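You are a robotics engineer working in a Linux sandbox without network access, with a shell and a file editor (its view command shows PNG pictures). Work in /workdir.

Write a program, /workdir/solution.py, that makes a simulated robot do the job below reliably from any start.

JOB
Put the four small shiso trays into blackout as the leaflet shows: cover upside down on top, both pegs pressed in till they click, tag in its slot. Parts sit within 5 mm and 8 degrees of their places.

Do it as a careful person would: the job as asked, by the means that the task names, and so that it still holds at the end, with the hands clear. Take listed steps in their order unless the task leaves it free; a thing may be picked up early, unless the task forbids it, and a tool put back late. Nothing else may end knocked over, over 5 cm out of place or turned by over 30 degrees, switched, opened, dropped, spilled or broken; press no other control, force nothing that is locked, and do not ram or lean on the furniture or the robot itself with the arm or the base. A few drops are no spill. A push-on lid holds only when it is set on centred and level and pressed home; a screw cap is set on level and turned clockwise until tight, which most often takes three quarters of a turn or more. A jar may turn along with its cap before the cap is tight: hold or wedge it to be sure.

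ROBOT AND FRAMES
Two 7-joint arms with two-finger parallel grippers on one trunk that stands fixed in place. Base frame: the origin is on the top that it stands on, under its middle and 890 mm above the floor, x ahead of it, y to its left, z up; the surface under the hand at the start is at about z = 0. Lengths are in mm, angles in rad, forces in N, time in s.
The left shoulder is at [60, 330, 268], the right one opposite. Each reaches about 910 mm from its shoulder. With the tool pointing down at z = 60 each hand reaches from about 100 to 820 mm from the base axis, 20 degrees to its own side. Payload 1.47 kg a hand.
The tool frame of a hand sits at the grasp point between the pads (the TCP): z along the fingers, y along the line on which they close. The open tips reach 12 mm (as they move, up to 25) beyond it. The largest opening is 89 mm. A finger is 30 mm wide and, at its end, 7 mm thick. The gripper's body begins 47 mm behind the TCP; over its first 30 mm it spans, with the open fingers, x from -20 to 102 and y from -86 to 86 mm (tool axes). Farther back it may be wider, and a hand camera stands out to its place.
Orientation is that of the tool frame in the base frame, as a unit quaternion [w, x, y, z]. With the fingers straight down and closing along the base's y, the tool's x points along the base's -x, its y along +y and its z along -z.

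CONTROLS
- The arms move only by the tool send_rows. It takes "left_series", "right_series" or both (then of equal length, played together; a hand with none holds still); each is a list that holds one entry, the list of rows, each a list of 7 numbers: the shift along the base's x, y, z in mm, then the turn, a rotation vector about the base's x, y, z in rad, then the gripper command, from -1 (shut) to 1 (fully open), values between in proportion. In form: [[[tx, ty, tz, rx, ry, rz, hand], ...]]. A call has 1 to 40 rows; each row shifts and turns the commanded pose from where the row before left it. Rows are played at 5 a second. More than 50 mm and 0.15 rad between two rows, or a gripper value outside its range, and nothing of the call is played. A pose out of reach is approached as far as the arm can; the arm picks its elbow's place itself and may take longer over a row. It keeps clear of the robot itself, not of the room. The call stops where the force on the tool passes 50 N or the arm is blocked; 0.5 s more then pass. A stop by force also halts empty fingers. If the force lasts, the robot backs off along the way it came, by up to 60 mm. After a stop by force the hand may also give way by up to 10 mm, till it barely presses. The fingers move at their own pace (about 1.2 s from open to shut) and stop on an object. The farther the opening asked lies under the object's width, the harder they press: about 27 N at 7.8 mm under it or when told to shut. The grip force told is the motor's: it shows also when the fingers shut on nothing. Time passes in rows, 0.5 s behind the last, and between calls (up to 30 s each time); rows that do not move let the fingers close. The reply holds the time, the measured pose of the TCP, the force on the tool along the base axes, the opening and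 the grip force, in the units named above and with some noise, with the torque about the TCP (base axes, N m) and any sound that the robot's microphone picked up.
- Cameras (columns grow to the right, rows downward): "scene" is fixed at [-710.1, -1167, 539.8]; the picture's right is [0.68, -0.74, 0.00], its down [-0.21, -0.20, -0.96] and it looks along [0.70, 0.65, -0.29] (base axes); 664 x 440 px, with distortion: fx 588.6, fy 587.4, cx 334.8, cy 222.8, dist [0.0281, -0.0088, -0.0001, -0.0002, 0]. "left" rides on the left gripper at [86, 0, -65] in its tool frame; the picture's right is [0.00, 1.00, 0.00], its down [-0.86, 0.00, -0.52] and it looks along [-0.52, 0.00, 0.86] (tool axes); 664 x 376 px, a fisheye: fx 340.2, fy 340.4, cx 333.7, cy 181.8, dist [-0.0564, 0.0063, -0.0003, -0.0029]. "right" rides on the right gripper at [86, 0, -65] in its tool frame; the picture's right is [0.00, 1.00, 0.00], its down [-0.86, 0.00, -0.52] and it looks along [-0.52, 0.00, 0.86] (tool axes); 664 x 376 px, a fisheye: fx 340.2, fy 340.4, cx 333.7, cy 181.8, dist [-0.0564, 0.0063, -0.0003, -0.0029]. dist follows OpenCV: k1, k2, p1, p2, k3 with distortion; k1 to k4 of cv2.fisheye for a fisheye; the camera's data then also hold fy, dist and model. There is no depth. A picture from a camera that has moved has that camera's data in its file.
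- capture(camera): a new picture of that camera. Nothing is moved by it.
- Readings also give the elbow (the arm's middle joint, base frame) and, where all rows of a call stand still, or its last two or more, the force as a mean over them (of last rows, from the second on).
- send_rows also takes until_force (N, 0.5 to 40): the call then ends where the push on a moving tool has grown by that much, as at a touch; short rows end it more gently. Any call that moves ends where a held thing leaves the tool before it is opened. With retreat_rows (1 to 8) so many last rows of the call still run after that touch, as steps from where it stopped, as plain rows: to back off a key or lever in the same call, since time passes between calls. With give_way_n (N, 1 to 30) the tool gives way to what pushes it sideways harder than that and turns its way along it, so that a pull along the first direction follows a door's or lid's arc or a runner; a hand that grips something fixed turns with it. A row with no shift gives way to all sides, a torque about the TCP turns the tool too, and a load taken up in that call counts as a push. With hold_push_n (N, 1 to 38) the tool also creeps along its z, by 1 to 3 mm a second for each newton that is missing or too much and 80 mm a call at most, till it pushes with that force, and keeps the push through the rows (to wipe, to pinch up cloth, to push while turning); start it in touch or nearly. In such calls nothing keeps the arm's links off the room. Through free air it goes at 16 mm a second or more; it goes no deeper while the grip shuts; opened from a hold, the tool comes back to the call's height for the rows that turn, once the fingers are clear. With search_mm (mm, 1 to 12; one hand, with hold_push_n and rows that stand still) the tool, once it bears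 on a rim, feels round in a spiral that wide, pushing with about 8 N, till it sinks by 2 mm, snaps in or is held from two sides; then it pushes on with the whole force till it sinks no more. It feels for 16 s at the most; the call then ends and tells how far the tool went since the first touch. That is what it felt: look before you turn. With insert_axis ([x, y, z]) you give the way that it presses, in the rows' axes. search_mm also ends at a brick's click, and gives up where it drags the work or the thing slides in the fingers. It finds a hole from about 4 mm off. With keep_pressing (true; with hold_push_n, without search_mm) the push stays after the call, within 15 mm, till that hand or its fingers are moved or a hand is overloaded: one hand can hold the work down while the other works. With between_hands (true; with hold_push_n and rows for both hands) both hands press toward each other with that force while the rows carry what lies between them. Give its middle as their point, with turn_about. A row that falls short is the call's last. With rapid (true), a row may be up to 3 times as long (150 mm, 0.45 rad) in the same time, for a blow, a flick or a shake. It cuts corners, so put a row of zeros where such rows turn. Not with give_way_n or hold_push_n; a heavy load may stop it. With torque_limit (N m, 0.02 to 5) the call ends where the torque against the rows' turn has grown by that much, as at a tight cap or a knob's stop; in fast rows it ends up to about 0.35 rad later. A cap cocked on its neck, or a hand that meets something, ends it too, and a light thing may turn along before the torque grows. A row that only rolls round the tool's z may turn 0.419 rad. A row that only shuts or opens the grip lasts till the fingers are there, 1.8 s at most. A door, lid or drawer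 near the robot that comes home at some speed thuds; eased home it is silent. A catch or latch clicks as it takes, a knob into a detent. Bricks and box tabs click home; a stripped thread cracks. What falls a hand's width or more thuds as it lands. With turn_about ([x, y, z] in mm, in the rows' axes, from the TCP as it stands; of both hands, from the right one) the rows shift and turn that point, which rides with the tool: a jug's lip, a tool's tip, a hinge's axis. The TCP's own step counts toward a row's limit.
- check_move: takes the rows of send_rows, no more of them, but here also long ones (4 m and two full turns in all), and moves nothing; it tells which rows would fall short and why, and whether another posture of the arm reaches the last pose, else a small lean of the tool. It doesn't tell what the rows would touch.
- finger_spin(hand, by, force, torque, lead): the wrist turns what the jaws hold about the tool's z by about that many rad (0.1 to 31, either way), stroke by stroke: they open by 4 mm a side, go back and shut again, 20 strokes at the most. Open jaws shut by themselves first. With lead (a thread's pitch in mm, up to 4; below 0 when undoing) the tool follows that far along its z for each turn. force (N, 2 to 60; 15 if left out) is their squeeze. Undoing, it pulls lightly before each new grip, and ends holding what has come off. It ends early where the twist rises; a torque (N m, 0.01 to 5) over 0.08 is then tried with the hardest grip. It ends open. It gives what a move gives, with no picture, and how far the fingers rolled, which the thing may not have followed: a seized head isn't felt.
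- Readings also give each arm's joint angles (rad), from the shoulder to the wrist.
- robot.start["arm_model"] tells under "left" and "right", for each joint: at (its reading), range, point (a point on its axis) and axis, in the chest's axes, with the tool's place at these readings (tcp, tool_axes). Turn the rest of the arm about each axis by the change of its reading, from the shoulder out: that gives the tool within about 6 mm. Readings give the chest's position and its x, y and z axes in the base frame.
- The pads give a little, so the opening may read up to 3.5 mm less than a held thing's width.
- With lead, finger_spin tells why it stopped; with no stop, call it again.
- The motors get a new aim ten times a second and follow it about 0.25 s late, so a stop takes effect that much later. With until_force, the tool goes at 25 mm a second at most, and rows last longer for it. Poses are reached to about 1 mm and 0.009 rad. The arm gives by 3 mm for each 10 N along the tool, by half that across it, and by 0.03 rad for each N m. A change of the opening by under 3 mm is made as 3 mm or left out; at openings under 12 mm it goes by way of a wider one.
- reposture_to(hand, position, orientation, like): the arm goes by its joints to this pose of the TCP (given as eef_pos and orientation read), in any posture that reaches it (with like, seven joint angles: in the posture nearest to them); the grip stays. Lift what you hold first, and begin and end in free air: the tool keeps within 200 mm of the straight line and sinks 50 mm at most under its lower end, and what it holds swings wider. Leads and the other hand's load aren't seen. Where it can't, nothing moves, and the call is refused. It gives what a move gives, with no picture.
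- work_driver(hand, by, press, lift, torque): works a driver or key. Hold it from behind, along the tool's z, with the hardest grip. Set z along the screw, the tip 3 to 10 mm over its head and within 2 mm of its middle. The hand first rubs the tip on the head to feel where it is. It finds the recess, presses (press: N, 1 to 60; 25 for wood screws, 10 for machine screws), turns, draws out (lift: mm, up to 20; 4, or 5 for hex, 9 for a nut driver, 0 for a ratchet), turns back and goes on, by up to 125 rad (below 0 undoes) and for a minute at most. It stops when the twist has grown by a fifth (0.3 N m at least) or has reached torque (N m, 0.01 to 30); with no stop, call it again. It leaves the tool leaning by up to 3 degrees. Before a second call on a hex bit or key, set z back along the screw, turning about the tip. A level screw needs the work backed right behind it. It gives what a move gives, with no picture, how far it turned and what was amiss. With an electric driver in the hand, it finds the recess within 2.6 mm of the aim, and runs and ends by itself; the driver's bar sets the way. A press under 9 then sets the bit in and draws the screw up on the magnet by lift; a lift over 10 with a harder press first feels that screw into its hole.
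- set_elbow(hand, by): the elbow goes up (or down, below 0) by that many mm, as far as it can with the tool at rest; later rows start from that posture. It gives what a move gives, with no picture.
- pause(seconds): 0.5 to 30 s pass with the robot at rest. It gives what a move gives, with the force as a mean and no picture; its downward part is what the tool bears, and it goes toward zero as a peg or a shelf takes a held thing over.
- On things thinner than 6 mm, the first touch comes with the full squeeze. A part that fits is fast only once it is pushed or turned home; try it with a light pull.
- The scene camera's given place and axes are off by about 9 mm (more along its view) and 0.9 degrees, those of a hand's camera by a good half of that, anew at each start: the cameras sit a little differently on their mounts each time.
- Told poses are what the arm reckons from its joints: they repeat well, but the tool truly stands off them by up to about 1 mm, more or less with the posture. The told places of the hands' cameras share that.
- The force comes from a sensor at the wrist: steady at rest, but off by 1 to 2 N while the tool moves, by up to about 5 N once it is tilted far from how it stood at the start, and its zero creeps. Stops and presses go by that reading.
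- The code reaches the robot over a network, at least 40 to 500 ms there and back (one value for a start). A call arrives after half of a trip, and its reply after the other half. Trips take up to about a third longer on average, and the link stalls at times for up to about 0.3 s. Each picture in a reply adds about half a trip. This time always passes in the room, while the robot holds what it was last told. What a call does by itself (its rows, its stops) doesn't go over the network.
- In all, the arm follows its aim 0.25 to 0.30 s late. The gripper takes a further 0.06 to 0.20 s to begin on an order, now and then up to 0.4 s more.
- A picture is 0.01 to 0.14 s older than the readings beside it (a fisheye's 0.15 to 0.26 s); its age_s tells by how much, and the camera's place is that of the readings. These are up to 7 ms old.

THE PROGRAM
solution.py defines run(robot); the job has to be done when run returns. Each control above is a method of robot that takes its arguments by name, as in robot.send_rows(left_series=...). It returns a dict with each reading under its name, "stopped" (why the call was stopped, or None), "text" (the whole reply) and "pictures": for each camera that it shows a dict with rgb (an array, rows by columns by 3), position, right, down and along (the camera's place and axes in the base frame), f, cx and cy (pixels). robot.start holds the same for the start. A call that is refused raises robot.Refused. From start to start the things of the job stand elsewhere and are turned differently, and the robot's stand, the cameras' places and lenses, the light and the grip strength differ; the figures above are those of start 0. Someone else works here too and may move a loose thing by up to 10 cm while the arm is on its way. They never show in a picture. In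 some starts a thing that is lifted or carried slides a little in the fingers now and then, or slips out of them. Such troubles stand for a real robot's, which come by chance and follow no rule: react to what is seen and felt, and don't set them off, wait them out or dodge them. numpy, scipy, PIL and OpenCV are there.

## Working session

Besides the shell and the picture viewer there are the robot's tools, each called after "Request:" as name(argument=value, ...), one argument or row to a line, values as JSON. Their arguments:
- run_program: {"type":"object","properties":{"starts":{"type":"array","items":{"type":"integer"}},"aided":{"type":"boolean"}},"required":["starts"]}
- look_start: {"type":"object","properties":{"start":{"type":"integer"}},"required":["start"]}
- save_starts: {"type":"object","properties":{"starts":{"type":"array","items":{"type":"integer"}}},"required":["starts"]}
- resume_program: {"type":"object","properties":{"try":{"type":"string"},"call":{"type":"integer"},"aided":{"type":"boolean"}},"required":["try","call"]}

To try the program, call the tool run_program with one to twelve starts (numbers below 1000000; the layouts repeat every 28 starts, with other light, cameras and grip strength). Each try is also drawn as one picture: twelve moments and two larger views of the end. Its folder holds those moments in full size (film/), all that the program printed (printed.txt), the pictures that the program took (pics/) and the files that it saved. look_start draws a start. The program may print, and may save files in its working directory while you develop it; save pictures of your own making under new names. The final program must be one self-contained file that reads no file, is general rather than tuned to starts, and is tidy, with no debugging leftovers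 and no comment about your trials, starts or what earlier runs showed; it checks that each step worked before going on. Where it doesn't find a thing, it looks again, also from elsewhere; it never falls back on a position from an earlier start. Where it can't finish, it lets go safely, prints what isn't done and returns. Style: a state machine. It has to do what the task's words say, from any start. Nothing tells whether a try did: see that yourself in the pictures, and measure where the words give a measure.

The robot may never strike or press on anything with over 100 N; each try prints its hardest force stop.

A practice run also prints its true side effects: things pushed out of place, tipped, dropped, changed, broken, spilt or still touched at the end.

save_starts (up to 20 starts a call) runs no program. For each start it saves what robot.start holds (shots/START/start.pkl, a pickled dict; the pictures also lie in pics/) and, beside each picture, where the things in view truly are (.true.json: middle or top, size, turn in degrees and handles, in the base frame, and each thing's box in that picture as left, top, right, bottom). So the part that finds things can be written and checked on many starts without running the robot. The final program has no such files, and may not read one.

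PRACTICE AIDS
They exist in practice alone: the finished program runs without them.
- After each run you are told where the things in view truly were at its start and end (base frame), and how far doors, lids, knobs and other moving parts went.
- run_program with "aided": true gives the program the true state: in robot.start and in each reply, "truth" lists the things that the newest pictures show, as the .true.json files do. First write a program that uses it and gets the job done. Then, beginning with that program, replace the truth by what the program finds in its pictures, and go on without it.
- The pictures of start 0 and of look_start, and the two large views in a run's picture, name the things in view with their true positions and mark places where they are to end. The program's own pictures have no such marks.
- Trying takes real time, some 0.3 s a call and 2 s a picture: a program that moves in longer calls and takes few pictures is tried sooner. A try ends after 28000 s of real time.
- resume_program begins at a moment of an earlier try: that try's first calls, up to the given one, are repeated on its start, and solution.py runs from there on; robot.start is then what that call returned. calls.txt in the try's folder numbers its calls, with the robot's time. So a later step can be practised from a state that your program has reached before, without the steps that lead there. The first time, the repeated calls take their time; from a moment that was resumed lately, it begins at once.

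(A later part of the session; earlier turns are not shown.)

```bash
cd /workdir && cat tools/truth_eyes.py tools/dev.py tools/trace.py tools/off.py tools/cam.py tools/cm.py tools/mk.sh
```

```text
exec_cam=None
def _proj(p,P):
    q=(np.asarray(P,float)-p['position'])@np.array([p['right'],p['down'],p['along']]).T; d=p['dist']
    r=np.hypot(q[...,0],q[...,1])+1e-12; th=np.arctan2(r,q[...,2]); t2=th*th
    td=th*(1+t2*(d[0]+t2*(d[1]+t2*(d[2]+t2*d[3]))))
    return np.stack([p['f']*q[...,0]/r*td+p['cx'],p['fy']*q[...,1]/r*td+p['cy']],-1)
TRUE_NAME={'tray':'watering','cover':'cover','tag':'crop tag','board':'board','pot':'shiso','peg':'rim peg','leaflet':'leaflet','bottle':'bottle'}
NOISE=0.6
class Eyes:
    def __init__(s,link,scene): s.link,s.scene=link,scene; s.n=0; s.rng=np.random.default_rng(1)
    def picture(s,arm,names=(),held=None):
        s.link.rest(); r=s.link.robot.capture(camera=arm.side); s.n+=1
        pickle.dump(dict(pictures=r['pictures'],truth=r['truth'],state={k:v for k,v in s.link.readings.items() if k not in('truth','pictures')},names=names,held=held,prior=dict(s.scene),asked=arm.asked),open(f'cap_{s.n:03d}.pkl','wb'))
        return r
    def find(s,pictures):
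        class L: readings=s.link.robot.start
        del s.scene['unseen']; s.scene.update(true_scene(L))
    def review(s,p): pass
    def look(s,arm,names,held):
        r=s.picture(arm,names,held)
        class L: readings=r
        for n in names:
            old=s.scene[n]; k=kind(n); c=truth(L,TRUE_NAME[k])
            mid={'pot':31.5,'tag':25,'cover':-20,'tray':-20}.get(k,0)
            centre=old[0]+old[1][:,2]*mid
            c=[t for t in c if np.linalg.norm(t['centre']-centre)<250 and not any(m!=n and kind(m)==k and np.linalg.norm((s.scene[m][0]-t['centre'])[:2])<(8 if k=='peg' else 30) for m in s.scene)]
            if not c:
                print('   (not in view)',n); continue
            t=min(c,key=lambda t:np.linalg.norm(t['centre']-centre)); new=true_pose(t)
            if k=='peg' and t['tilt']>=30:
                p=r['pictures'][arm.side]; hsv=cv2.cvtColor(p['rgb'],cv2.COLOR_RGB2HSV); m=(hsv[...,0]>12)&(hsv[...,0]<35)&(hsv[...,1]>110)
                def cnt(sg):
                    u=_proj(p,[new[0]+new[1][:,2]*sg*a+new[1][:,1]*b for a in (8,11,14) for b in (-7,-6,6,7)]).round().astype(int)
                    return m[u[:,1].clip(0,375),u[:,0].clip(0,663)].sum()
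                if cnt(-1)>cnt(1) or cnt(-1)==cnt(1) and new[1][:,2]@old[1][:,2]<0: new=(new[0],turn(Z*np.pi)@new[1])
            elif k=='peg': new=(new[0],old[1] if stands(old) else np.eye(3))
            elif k in('pot','cover','tag') and new[1][2,2]*old[1][2,2]>0:
                per=np.pi/2 if k=='pot' else np.pi; d=rotvec(new[1].T@old[1])[2]; new=spun(new,np.round(d/per)*per)
            new=shifted(new,s.rng.normal(0,NOISE,3)*[1,1,.3])
            print(f'   see {s.n} {n}',t['centre'],t['yaw'],t['tilt'],'change',new[0]-old[0])
            s.scene[n]=new


# ---- dev helpers
import pickle, time
np.set_printoptions(suppress=True,precision=2,linewidth=200)
def truth(link,name):
    return [t for t in link.readings['truth'] if name in t['name'] and 'trigger' not in t['name']]
def tshow(link,*names):
    for n in names:
        for a in truth(link,n): print('   TRUE',a['name'],a['centre'],a['yaw'],a['tilt'],a['foot_top_z'])
def show(arm,tag=''):
    r=arm.link.readings;h=arm.side
    snd=[l for l in r['text'].split('\n') if 'sound' in l or 'click' in l or 'thud' in l]
    print(tag,h,r['t'],r[h+'_eef_pos'],r['stopped'],'F',r[h+'_wrist_force'],'M',r[h+'_moment'],'w',r[h+'_gripper_width'],r[h+'_finger_force'],'q',np.round(r[h+'_joint angles'],2).tolist(),snd)
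_n=[0]
def snap(link,cam,name=None):
    link.call('pause',seconds=.5)
    r=link.robot.capture(camera=cam); r['state']=link.readings; _n[0]+=1
    pickle.dump(r,open(f'cap_{name or _n[0]}.pkl','wb'))
    if 'truth' in r: link.readings=dict(link.readings,truth=r['truth'])
    return r
def true_pose(t,flipped=False):
    n,c,y=t['name'],np.array(t['centre'],float),t['yaw']*DEG
    if 'watering' in n: return level(c-heading(y-90*DEG)*9+Z*20,y-90*DEG)
    if 'cover' in n: return compose(level(c-Z*20,y-90*DEG),TURNED_OVER) if t['tilt']>90 or flipped else level(c+Z*20,y-90*DEG)
    if 'shiso' in n: return level([c[0],c[1],c[2]-31.5],y)
    if 'tag' in n: return level(c-Z*25,y-90*DEG)
    if 'board' in n: return level([c[0],c[1],8],y+90*DEG)
    if 'leaflet' in n: return level((c-heading(y+90*DEG)*97)*[1,1,0],y+90*DEG)
    if 'bottle' in n: return level(c*[1,1,0],0)
    if 'peg' in n:
        if t['tilt']<30: return level(c,y)
        a=heading(y+90*DEG); return c,np.column_stack([Z,np.cross(a,Z),a])
def true_scene(link):
    s=Scene(); T=lambda n:truth(link,n)
    for k,n in (('tray','watering'),('cover','cover'),('tag','crop tag'),('board','board')): s[k]=true_pose(T(n)[0])
    s.update(zip(PEGS,[true_pose(t) for t in T('rim peg')]))
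    s.update(zip(('pink','purple','orange','blue'),sorted([true_pose(t) for t in T('shiso')],key=lambda p:(p[0][0]>380,p[0][1]))))
    s['leaflet']=true_pose(T('leaflet')[0]); s['bottle']=true_pose(T('bottle')[0])
    return s

import builtins
_log=open('log.txt','w')
def print(*a,**k):
    builtins.print(*a,file=_log,flush=True)
    if a and isinstance(a[0],str) and not a[0].startswith((' ','==')): builtins.print(' '.join(map(str,a))[:110])
def traced(job):
    link=job.link; oc=link.call; cpu=[time.process_time()]
    def call(name,**k):
        h=k.get('hand') or ('left' if 'left_series' in k else 'right'); arm=link.arms[h]; q0=arm.posture; t0=link.readings['t']+time.process_time()-cpu[0]
        try: return oc(name,**k)
        except Unreachable as e:
            print('      REFUSED',name,h,q0,k.get('like') and np.array(k['like']),e); name='pause'; raise
        finally:
            r=link.readings; cpu[0]=time.process_time()
            extra=[l.replace("the force on the tool changed by as much as was asked; the commanded pose now lies on the row's line, as far along as the tool got",'TOUCH') for l in r['text'].split('\n') if not l.startswith(('left_','right_','t:','chest','left joints','right joints','stops so far'))]
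            if name=='reposture_to': print('      GLIDE',h,round(r['t']-t0,2),round(np.abs(arm.posture-q0).max(),2),round(np.abs(arm.posture-k['like']).max(),2),q0.round(2).tolist(),arm.posture.round(2).tolist())
            if name!='pause' and (extra or 'until_force' in k or name=='send_rows' and np.abs(arm.force).max()>5):
                print('     ',name,h,k.get('until_force',''),r['t'],r[h+'_eef_pos'],'F',r[h+'_wrist_force'],'w',r[h+'_gripper_width'],extra)
    link.call=call
    for nm in ('survey','calibrate','seat_pot','check_pots','lay_cover','shift_cover','place_peg','shift_peg','peg_to_rack','peg_to_tray','press_peg','insert_tag','check_all','recover','seek','gauge_hang','find_again','shift_tag'):
        def wrap_(f,nm=nm):
            def g(*a,**k):
                print('==',nm,job.part,link.readings['t'],*([a[0][0]] if nm in('seek',) else []))
                r=f(*a,**k)
                if nm=='gauge_hang': print('    hang',r)
                return r
            g.__name__=nm; return g
        if hasattr(job,nm): setattr(job,nm,wrap_(getattr(job,nm)))
    oe=job.enter
    def enter(plans):
        p=oe(plans); print('   plan',p.arm.side,round(p.cost,1),'tilt',round(np.arccos(min(1,-p.path[min(1,len(p.path)-1)][1][2,2]))/DEG),'args',[np.round(np.array(a,float),2).tolist() for a in getattr(p.choice,'arguments',())][:8]); return p
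    job.enter=enter
    return job
def run(robot):
    traced(Job(robot)).run()
"""offline helpers: library + mock robot"""
import glob,pickle,json
src=''.join(open(f).read() for f in sorted(glob.glob('/workdir/src/[a-y]_*.py')))
exec(src+open('/workdir/tools/dev.py').read())
np.set_printoptions(suppress=True,precision=2,linewidth=200)
class Mock:
    class Refused(Exception): pass
    def __init__(s,k):
        s.start=pickle.load(open(f'/workdir/shots/{k}/start.pkl','rb'))
        T={}
        for f in glob.glob(f'/workdir/shots/{k}/pics/*.true.json'):
            j=json.load(open(f))
            for t in (j if isinstance(j,list) else j['things']): T[(t['name'],tuple(t['centre']))]=t
        s.start['truth']=list(T.values())
import numpy as np, cv2
def project(p,P):
    P=np.asarray(P,float)-np.asarray(p['position'])
    M=np.array([p['right'],p['down'],p['along']])
    q=P@M.T
    d=p['dist']
    if p['model']=='fisheye':
        r=np.hypot(q[...,0],q[...,1])+1e-12
        th=np.arctan2(r,q[...,2]); t2=th*th
        td=th*(1+t2*(d[0]+t2*(d[1]+t2*(d[2]+t2*d[3]))))
        x,y=q[...,0]/r*td,q[...,1]/r*td
    else:
        x,y=q[...,0]/q[...,2],q[...,1]/q[...,2]; r2=x*x+y*y
        k=1+r2*(d[0]+r2*(d[1]+r2*d[4]))
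        x,y=x*k+2*d[2]*x*y+d[3]*(r2+2*x*x),y*k+d[2]*(r2+2*y*y)+2*d[3]*x*y
    return np.stack([p['f']*x+p['cx'],p['fy']*y+p['cy']],-1)
def plane(p,o,u,v,w,h,res):
    a=(np.arange(int(w/res))+.5)*res-w/2; b=(np.arange(int(h/res))+.5)*res-h/2
    P=np.asarray(o,float)+a[None,:,None]*np.asarray(u,float)+b[:,None,None]*np.asarray(v,float)
    m=project(p,P).astype(np.float32)
    return cv2.remap(p['rgb'],m[...,0],m[...,1],cv2.INTER_CUBIC)
def top(p,x,y,z,w,h,res): return plane(p,[x,y,z],[0,-1,0],[-1,0,0],w,h,res)
import sys,pickle
from PIL import Image, ImageDraw
# usage: cm.py out cols scale run names...
out,cols,sc,run=sys.argv[1],int(sys.argv[2]),float(sys.argv[3]),sys.argv[4]
import glob
run=glob.glob(f'runs/{run}*')[0]
ims=[]
for n in sys.argv[5:]:
    try: r=pickle.load(open(f'{run}/cap_{n}.pkl','rb'))
    except FileNotFoundError: continue
    c,p=list(r['pictures'].items())[0]
    im=Image.fromarray(p['rgb'])
    if c!='scene': im=im.rotate(180)
    im=im.resize((int(im.width*sc),int(im.height*sc)),Image.LANCZOS)
    ImageDraw.Draw(im).text((3,3),n,fill=(255,255,0)); ims.append(im)
w=max(i.width for i in ims);h=max(i.height for i in ims)
W=Image.new('RGB',(w*cols,h*((len(ims)+cols-1)//cols)))
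for i,im in enumerate(ims): W.paste(im,(w*(i%cols),h*(i//cols)))
W.save(out)
#!/bin/bash
# dev build: src + dev helpers + given files
cd /workdir; cat src/[a-y]_*.py tools/dev.py ${@:-exp.py} > solution.py; python3 -c "import ast;ast.parse(open('solution.py').read())"
```

```bash
cd /workdir && ls runs/036_start0 | head -80; cat tools/ba.py; cat shots/0/pics/*left*.true.json | head -120
```

```text
calls.txt
cap_001.pkl
cap_002.pkl
cap_003.pkl
cap_004.pkl
cap_005.pkl
cap_006.pkl
cap_007.pkl
cap_008.pkl
cap_009.pkl
cap_010.pkl
cap_011.pkl
cap_012.pkl
cap_013.pkl
cap_014.pkl
cap_015.pkl
cap_016.pkl
cap_017.pkl
cap_018.pkl
cap_019.pkl
cap_020.pkl
cap_021.pkl
cap_022.pkl
cap_023.pkl
cap_024.pkl
cap_025.pkl
cap_026.pkl
cap_027.pkl
cap_028.pkl
cap_029.pkl
cap_030.pkl
cap_031.pkl
cap_032.pkl
cap_033.pkl
cap_034.pkl
cap_035.pkl
cap_036.pkl
cap_037.pkl
cap_038.pkl
cap_039.pkl
cap_040.pkl
cap_041.pkl
cap_042.pkl
cap_043.pkl
cap_044.pkl
cap_045.pkl
cap_046.pkl
cap_047.pkl
cap_048.pkl
cap_049.pkl
cap_050.pkl
cap_051.pkl
cap_052.pkl
cap_053.pkl
cap_054.pkl
film
film.png
log.txt
pics
printed.txt
solution.py
import sys; sys.path.insert(0,'tools')
from cam import *
import pickle,itertools
from scipy.spatial.transform import Rotation as Rot
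from scipy.optimize import least_squares
def rays(p,uv,k=(0,0,0,0)):
    x=(uv[:,0]-p['cx']-k[1])/(p['f']*(1+k[0])); y=(uv[:,1]-p['cy']-k[2])/(p['fy']*(1+k[0]))
    td=np.hypot(x,y)+1e-12; th=td.copy(); d=np.array(p['dist'])+[k[3],0,0,0]
    for _ in range(12):
        t2=th*th; th=td/(1+t2*(d[0]+t2*(d[1]+t2*(d[2]+t2*d[3]))))
    return np.stack([x/td*np.sin(th),y/td*np.sin(th),np.cos(th)],-1)
def corrected(p,x):
    M=np.array([p['right'],p['down'],p['along']]).T
    q=dict(p); q['position']=p['position']+M@x[:3]
    M2=M@Rot.from_rotvec(x[3:6]).as_matrix()
    q['right'],q['down'],q['along']=M2.T
    return q
def solve(pics,intr=False):
    sift=cv2.SIFT_create(4000,contrastThreshold=0.015)
    F=[]
    for p in pics:
        g=cv2.cvtColor(p['rgb'],cv2.COLOR_RGB2GRAY)
        m=np.full(g.shape,255,np.uint8); m[245:,120:235]=0; m[245:,450:570]=0
        k,d=sift.detectAndCompute(cv2.resize(g,None,fx=2,fy=2,interpolation=cv2.INTER_CUBIC),cv2.resize(m,None,fx=2,fy=2))
        F.append(((np.array([a.pt for a in k])-0.25+.5)/2-.5,d))
    M=[]
    for i,j in itertools.combinations(range(len(pics)),2):
        ms=cv2.BFMatcher().knnMatch(F[i][1],F[j][1],2)
        g=[a for a,b in ms if a.distance<0.7*b.distance]
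        if len(g)>5: M.append((i,j,F[i][0][[a.queryIdx for a in g]],F[j][0][[a.trainIdx for a in g]]))
    def res(x):
        out=[]
        k=x[6:10] if intr else (0,0,0,0)
        C=[corrected(p,x) for p in pics]
        for i,j,a,b in M:
            ra=rays(C[i],a,k)@np.array([C[i]['right'],C[i]['down'],C[i]['along']])
            rb=rays(C[j],b,k)@np.array([C[j]['right'],C[j]['down'],C[j]['along']])
            t=C[j]['position']-C[i]['position']; t/=np.linalg.norm(t)
            n=np.cross(ra,rb)@t
            s=np.sqrt((np.cross(t,ra)**2).sum(1)+(np.cross(t,rb)**2).sum(1))
            out.append(n/s*340)
        return np.concatenate(out)
    x=np.zeros(10 if intr else 6)
    for fs in [3,1,.4]:
        r=least_squares(res,x,loss='cauchy',f_scale=fs,x_scale=[1,1,1,.003,.003,.003]+([.01,1,1,.01] if intr else [])); x=r.x
    e=res(x); print(len(e),(abs(e)<1).sum(),np.median(abs(e)),np.round(x,4))
    return x
if __name__=='__main__':
    pics=[pickle.load(open(f'runs/005_start0/cap_{i}.pkl','rb'))['pictures']['right'] for i in range(1,8)]
    pics+=[pickle.load(open(f'runs/004_start0/cap_{i}.pkl','rb'))['pictures']['right'] for i in range(1,11)]
    x=solve(pics); solve(pics,True)
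    np.save('view/x_right0.npy',x)
    from PIL import Image
    T=[top(corrected(pics[i],x),335,-191,48,330,330,.5) for i in [0,2,3,5]]
    Image.fromarray(np.vstack([np.hstack(T[:2]),np.hstack(T[2:])])).save('view/a.png')
    for i in range(1,8):
        s=pickle.load(open(f'runs/005_start0/pose_{i}.pkl','rb')); p=pics[i-1]
        q=s['right_orientation']; R=Rot.from_quat(q[1:]+q[:1]).as_matrix()
        print(np.round(R.T@(p['position']-s['right_eef_pos']),1),np.round(R.T@p['along'],4),np.round(R.T@p['right'],4))
{"time_s": 0.0, "things": [{"name": "square watering tray", "centre": [326.0, -191.0, 28.0], "size": [294.0, 258.0, 40.0], "yaw": -90.0, "tilt": 0, "foot_top_z": [8.0, 48.0], "box": [-24, -96, 171, 150]}, {"name": "small shiso tray", "centre": [280.0, 184.0, 40.0], "size": [107.0, 107.0, 63.0], "yaw": -91.0, "tilt": 0, "foot_top_z": [8.0, 71.0], "box": [250, -94, 375, 4]}, {"name": "small shiso tray", "centre": [418.0, 44.0, 40.0], "size": [107.0, 107.0, 63.0], "yaw": 0.0, "tilt": 0, "foot_top_z": [8.0, 71.0], "box": [140, 33, 244, 135]}, {"name": "small shiso tray", "centre": [280.0, 44.0, 40.0], "size": [107.0, 107.0, 63.0], "yaw": 91.0, "tilt": 0, "foot_top_z": [8.0, 71.0], "box": [116, -88, 246, 30]}, {"name": "small shiso tray", "centre": [479.0, 182.0, 40.0], "size": [107.0, 107.0, 63.0], "yaw": 108.0, "tilt": 0, "foot_top_z": [8.0, 71.0], "box": [258, 78, 370, 180]}, {"name": "square cover tray", "centre": [295.0, -588.0, 28.0], "size": [294.0, 240.0, 40.0], "yaw": -157.0, "tilt": 0, "foot_top_z": [8.0, 48.0], "box": [-20, 76, -8, 112]}, {"name": "crop tag", "centre": [182.0, 189.0, 37.0], "size": [46.0, 3.0, 50.0], "yaw": -90.0, "tilt": 0, "foot_top_z": [12.0, 62.0], "box": [292, -138, 344, -125]}, {"name": "rim peg", "centre": [185.0, -7.0, 17.0], "size":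 [18.0, 18.0, 36.0], "yaw": 174.0, "tilt": 90, "foot_top_z": [8.0, 26.0], "box": [134, -109, 168, -72]}, {"name": "rim peg", "centre": [209.0, 110.0, 17.0], "size": [18.0, 18.0, 36.0], "yaw": -83.0, "tilt": 90, "foot_top_z": [8.0, 26.0], "box": [223, -106, 263, -84]}, {"name": "misting bottle trigger", "centre": [269.0, 358.0, 184.0], "handles": [[275.0, 357.0, 179.0]], "moves": "turns", "axis": [0.17, 0.98, 0.0], "pivot": [265.0, 359.0, 203.0], "now": -0.0, "shut_open": [0.0, 20.0], "box": [525, -84, 590, -26]}, {"name": "tray work board", "centre": [319.0, -211.0, 17.0], "size": [920.0, 320.0, 34.0], "yaw": -90.0, "tilt": 0, "foot_top_z": [0.0, 34.0], "box": [-24, -133, 398, 155]}, {"name": "misting bottle", "centre": [239.0, 363.0, 114.0], "size": [98.0, 72.0, 229.0], "yaw": 170.0, "tilt": 0, "foot_top_z": [0.0, 229.0], "box": [410, -171, 672, 41]}, {"name": "blackout leaflet", "centre": [595.0, -203.0, 133.0], "size": [420.0, 193.0, 265.0], "yaw": -91.0, "tilt": 0, "foot_top_z": [0.0, 265.0], "box": [-25, 142, 231, 401]}]}
```

```bash
cd /workdir && mkdir -p view && python3 tools/cm.py view/a.png 3 0.95 036_start0 001 002 003 004 005 006 007 008 009 010 011 012 && python3 tools/cm.py view/b.png 3 0.95 036_start0 015 016 017 018 019 020 027 028 029 030 031 032 && python3 tools/cm.py view/c.png 3 0.95 036_start0 033 034 035 036 037 038 039 040 051 052 053 054
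```

```text
(no output)
```

View /workdir/view/a.png

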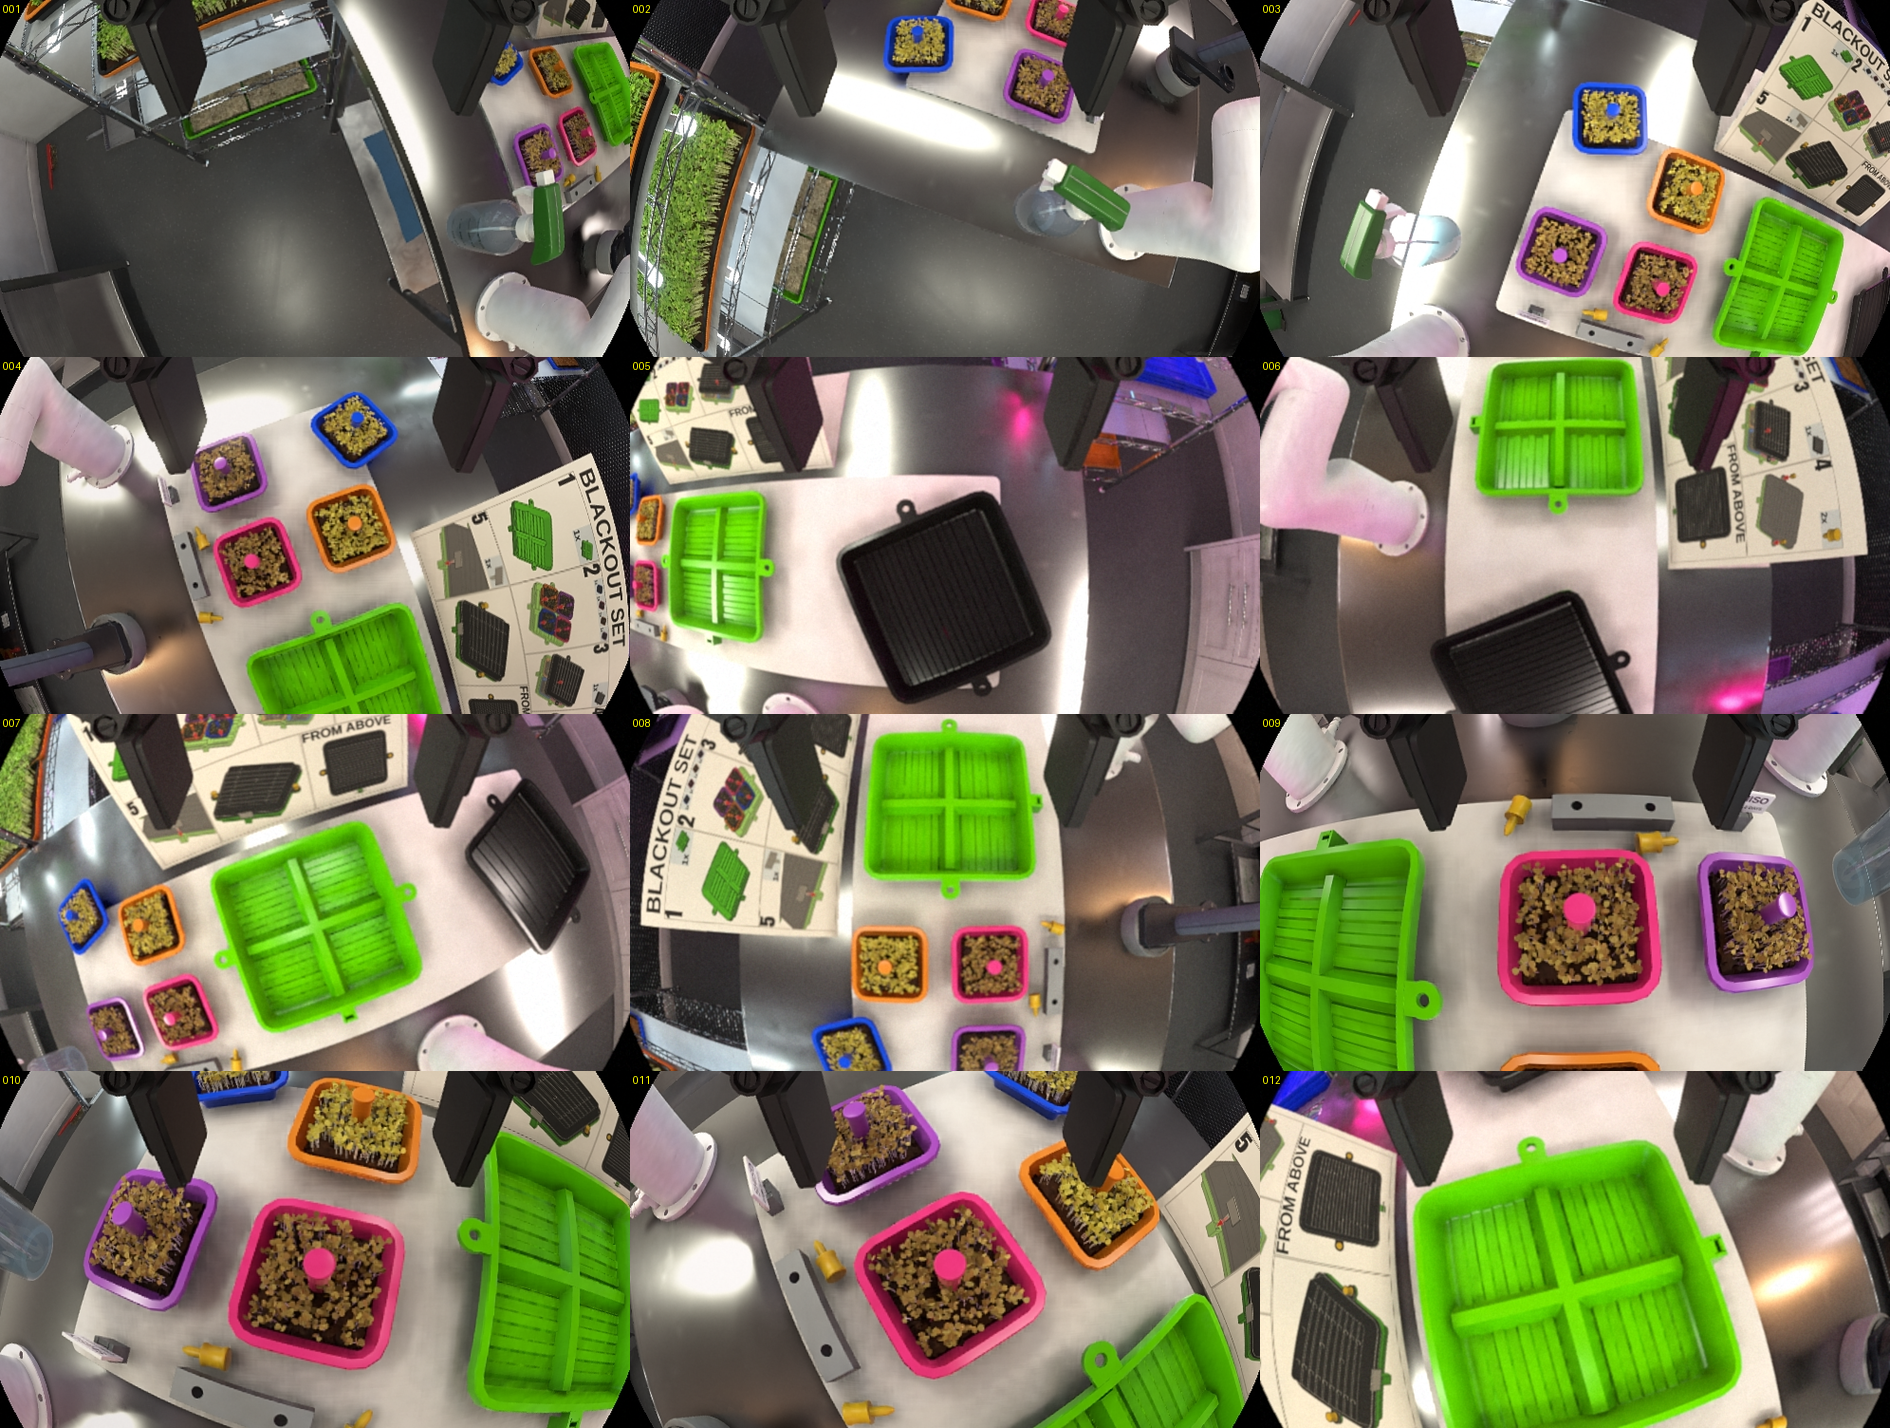

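View /workdir/view/b.png

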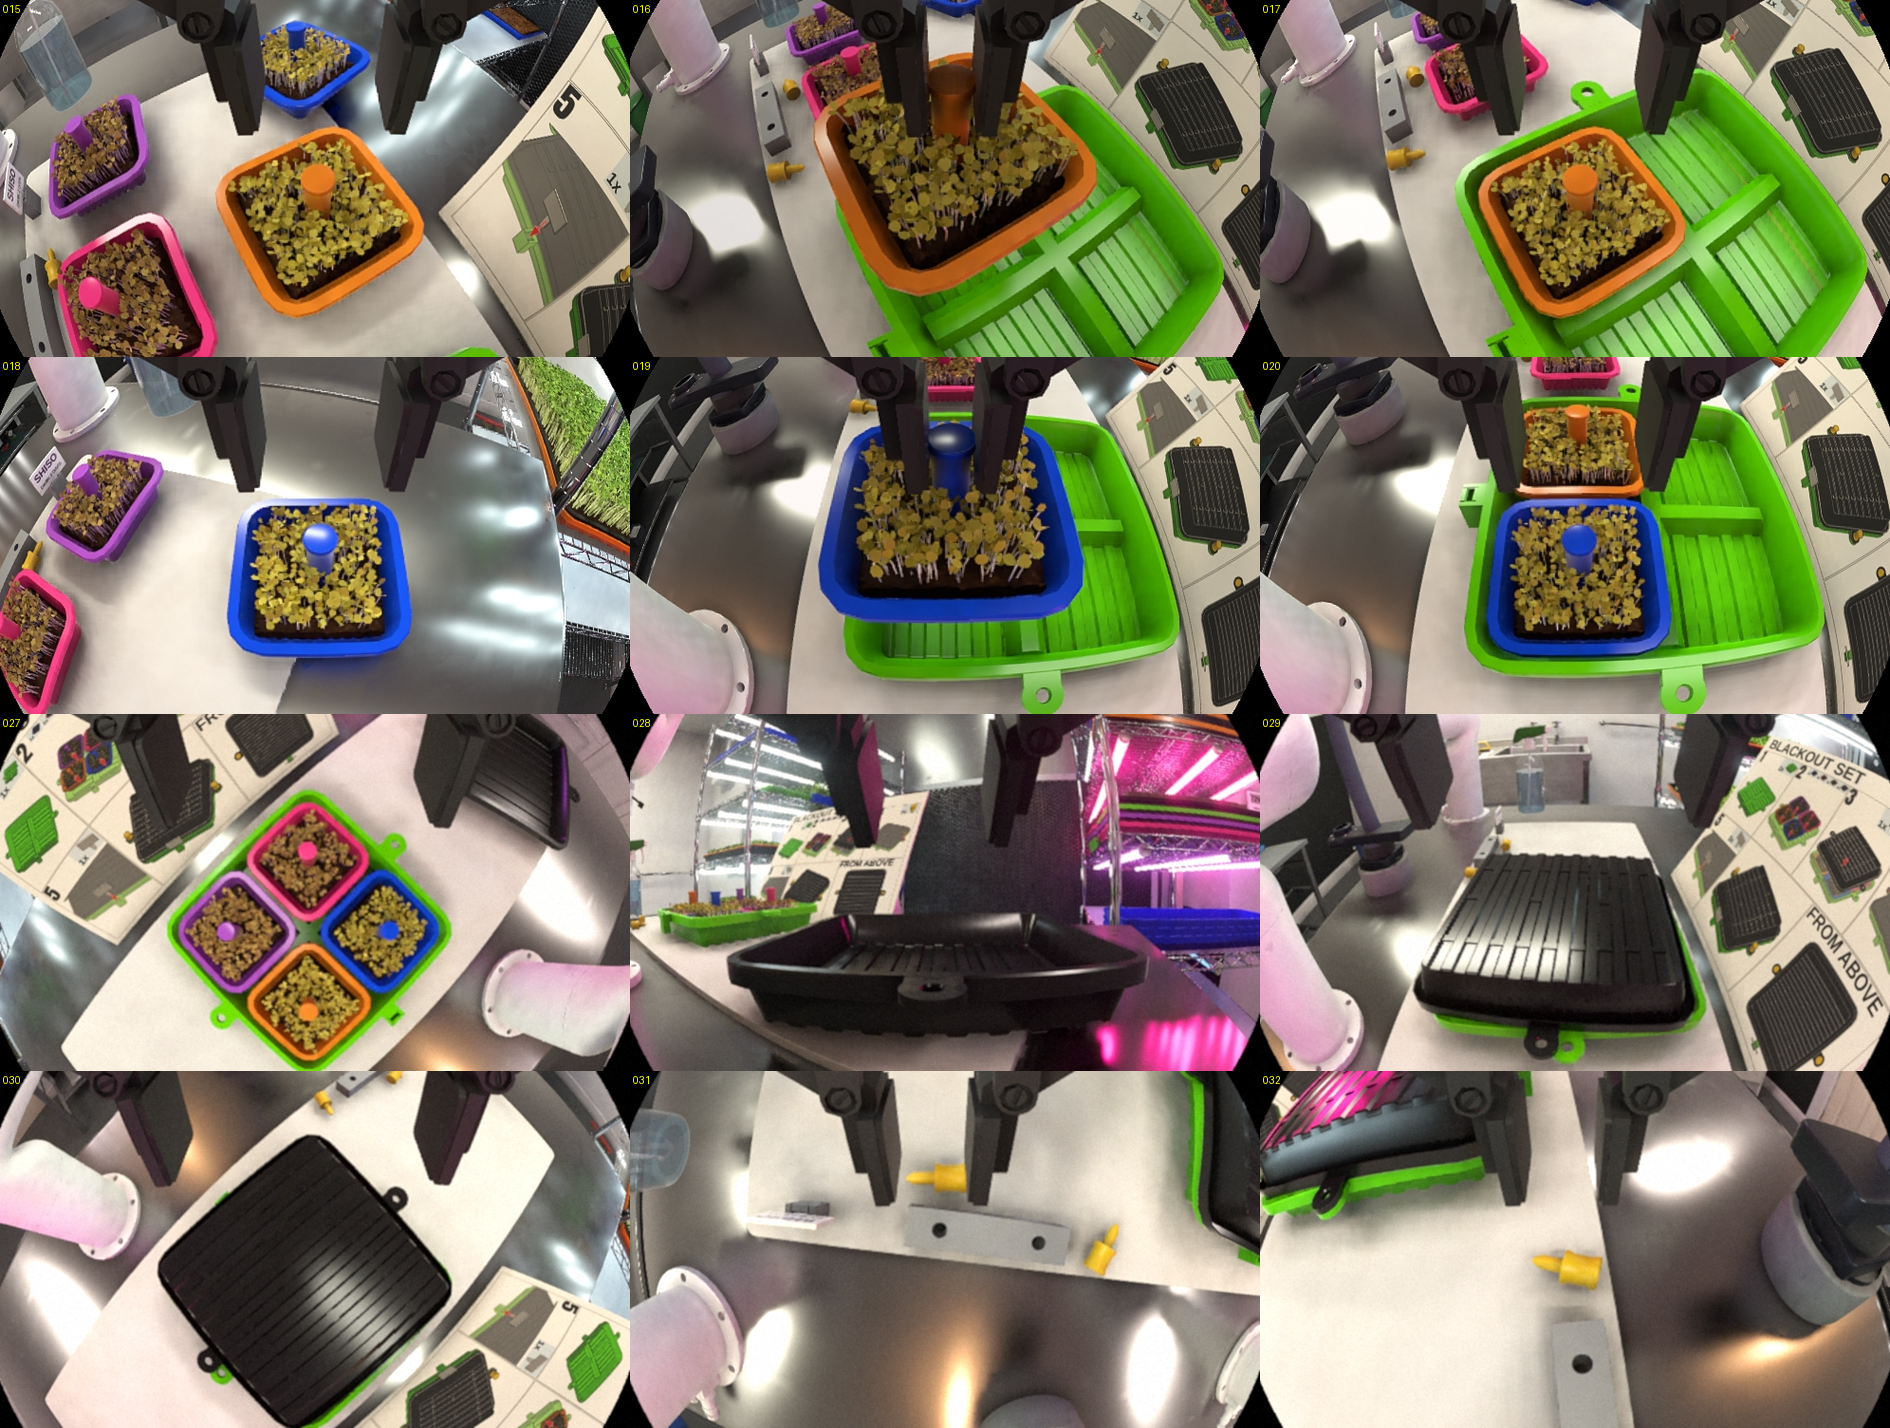

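View /workdir/view/c.png

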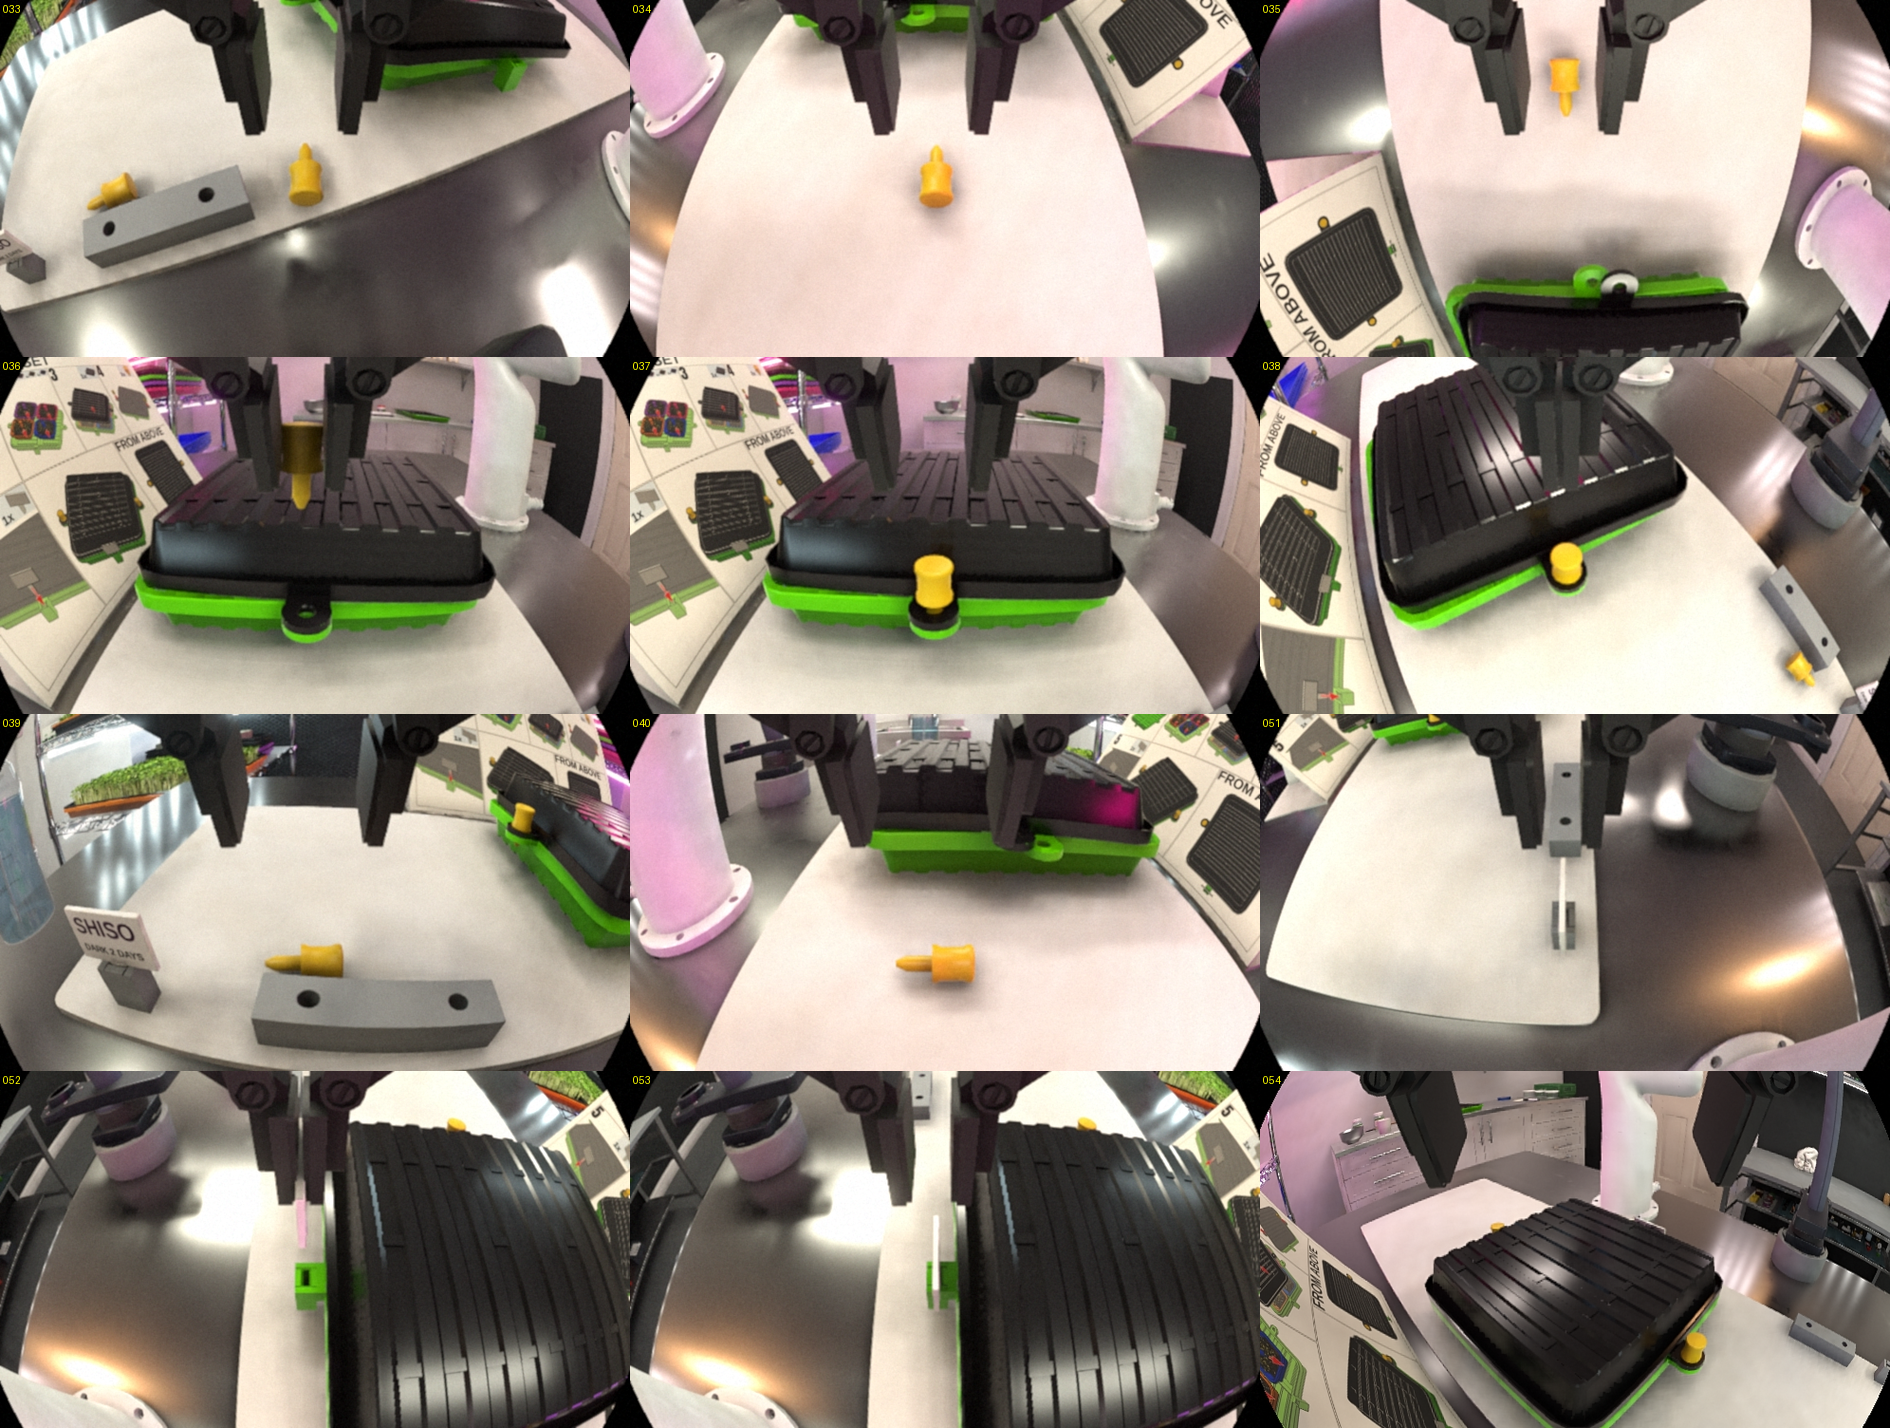

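```bash
cd /workdir && cat > /tmp/crop.py <<'E'
import sys,pickle
from PIL import Image
# crop.py out scale run:cap:x0,y0,x1,y1 ...  (coordinates in the 180-rotated picture)
ims=[]
for a in sys.argv[3:]:
    run,cap,box=a.split(':'); r=pickle.load(open(f'/workdir/runs/{run}/cap_{int(cap):03d}.pkl','rb'))
    im=Image.fromarray(list(r['pictures'].values())[0]['rgb']).rotate(180).crop(tuple(map(int,box.split(','))))
    s=float(sys.argv[2]); ims.append(im.resize((int(im.width*s),int(im.height*s)),Image.BICUBIC))
W=1800;x=y=h=0;pos=[]
for im in ims:
    if x+im.width>W: x=0;y+=h;h=0
    pos.append((x,y));x+=im.width+4;h=max(h,im.height+4)
o=Image.new('RGB',(W,y+h))
for im,p in zip(ims,pos): o.paste(im,p)
o.save(sys.argv[1])
E
python3 /tmp/crop.py view/a.png 4 036_start0:39:50,190,200,330 036_start0:39:260,220,380,290 036_start0:36:270,50,370,320 036_start0:33:470,20,600,110 036_start0:52:280,120,380,270 036_start0:19:180,190,330,300 036_start0:51:280,130,360,280 036_start0:2:420,150,560,270 036_start0:20:200,100,300,200 036_start0:18:0,80,190,230; ls runs/036_start7/cap* | tail -3;  ls runs/036_start9/cap* | tail -3
```

```text
runs/036_start7/cap_059.pkl
runs/036_start7/cap_060.pkl
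runs/036_start7/cap_061.pkl
runs/036_start9/cap_063.pkl
runs/036_start9/cap_064.pkl
runs/036_start9/cap_065.pkl
```

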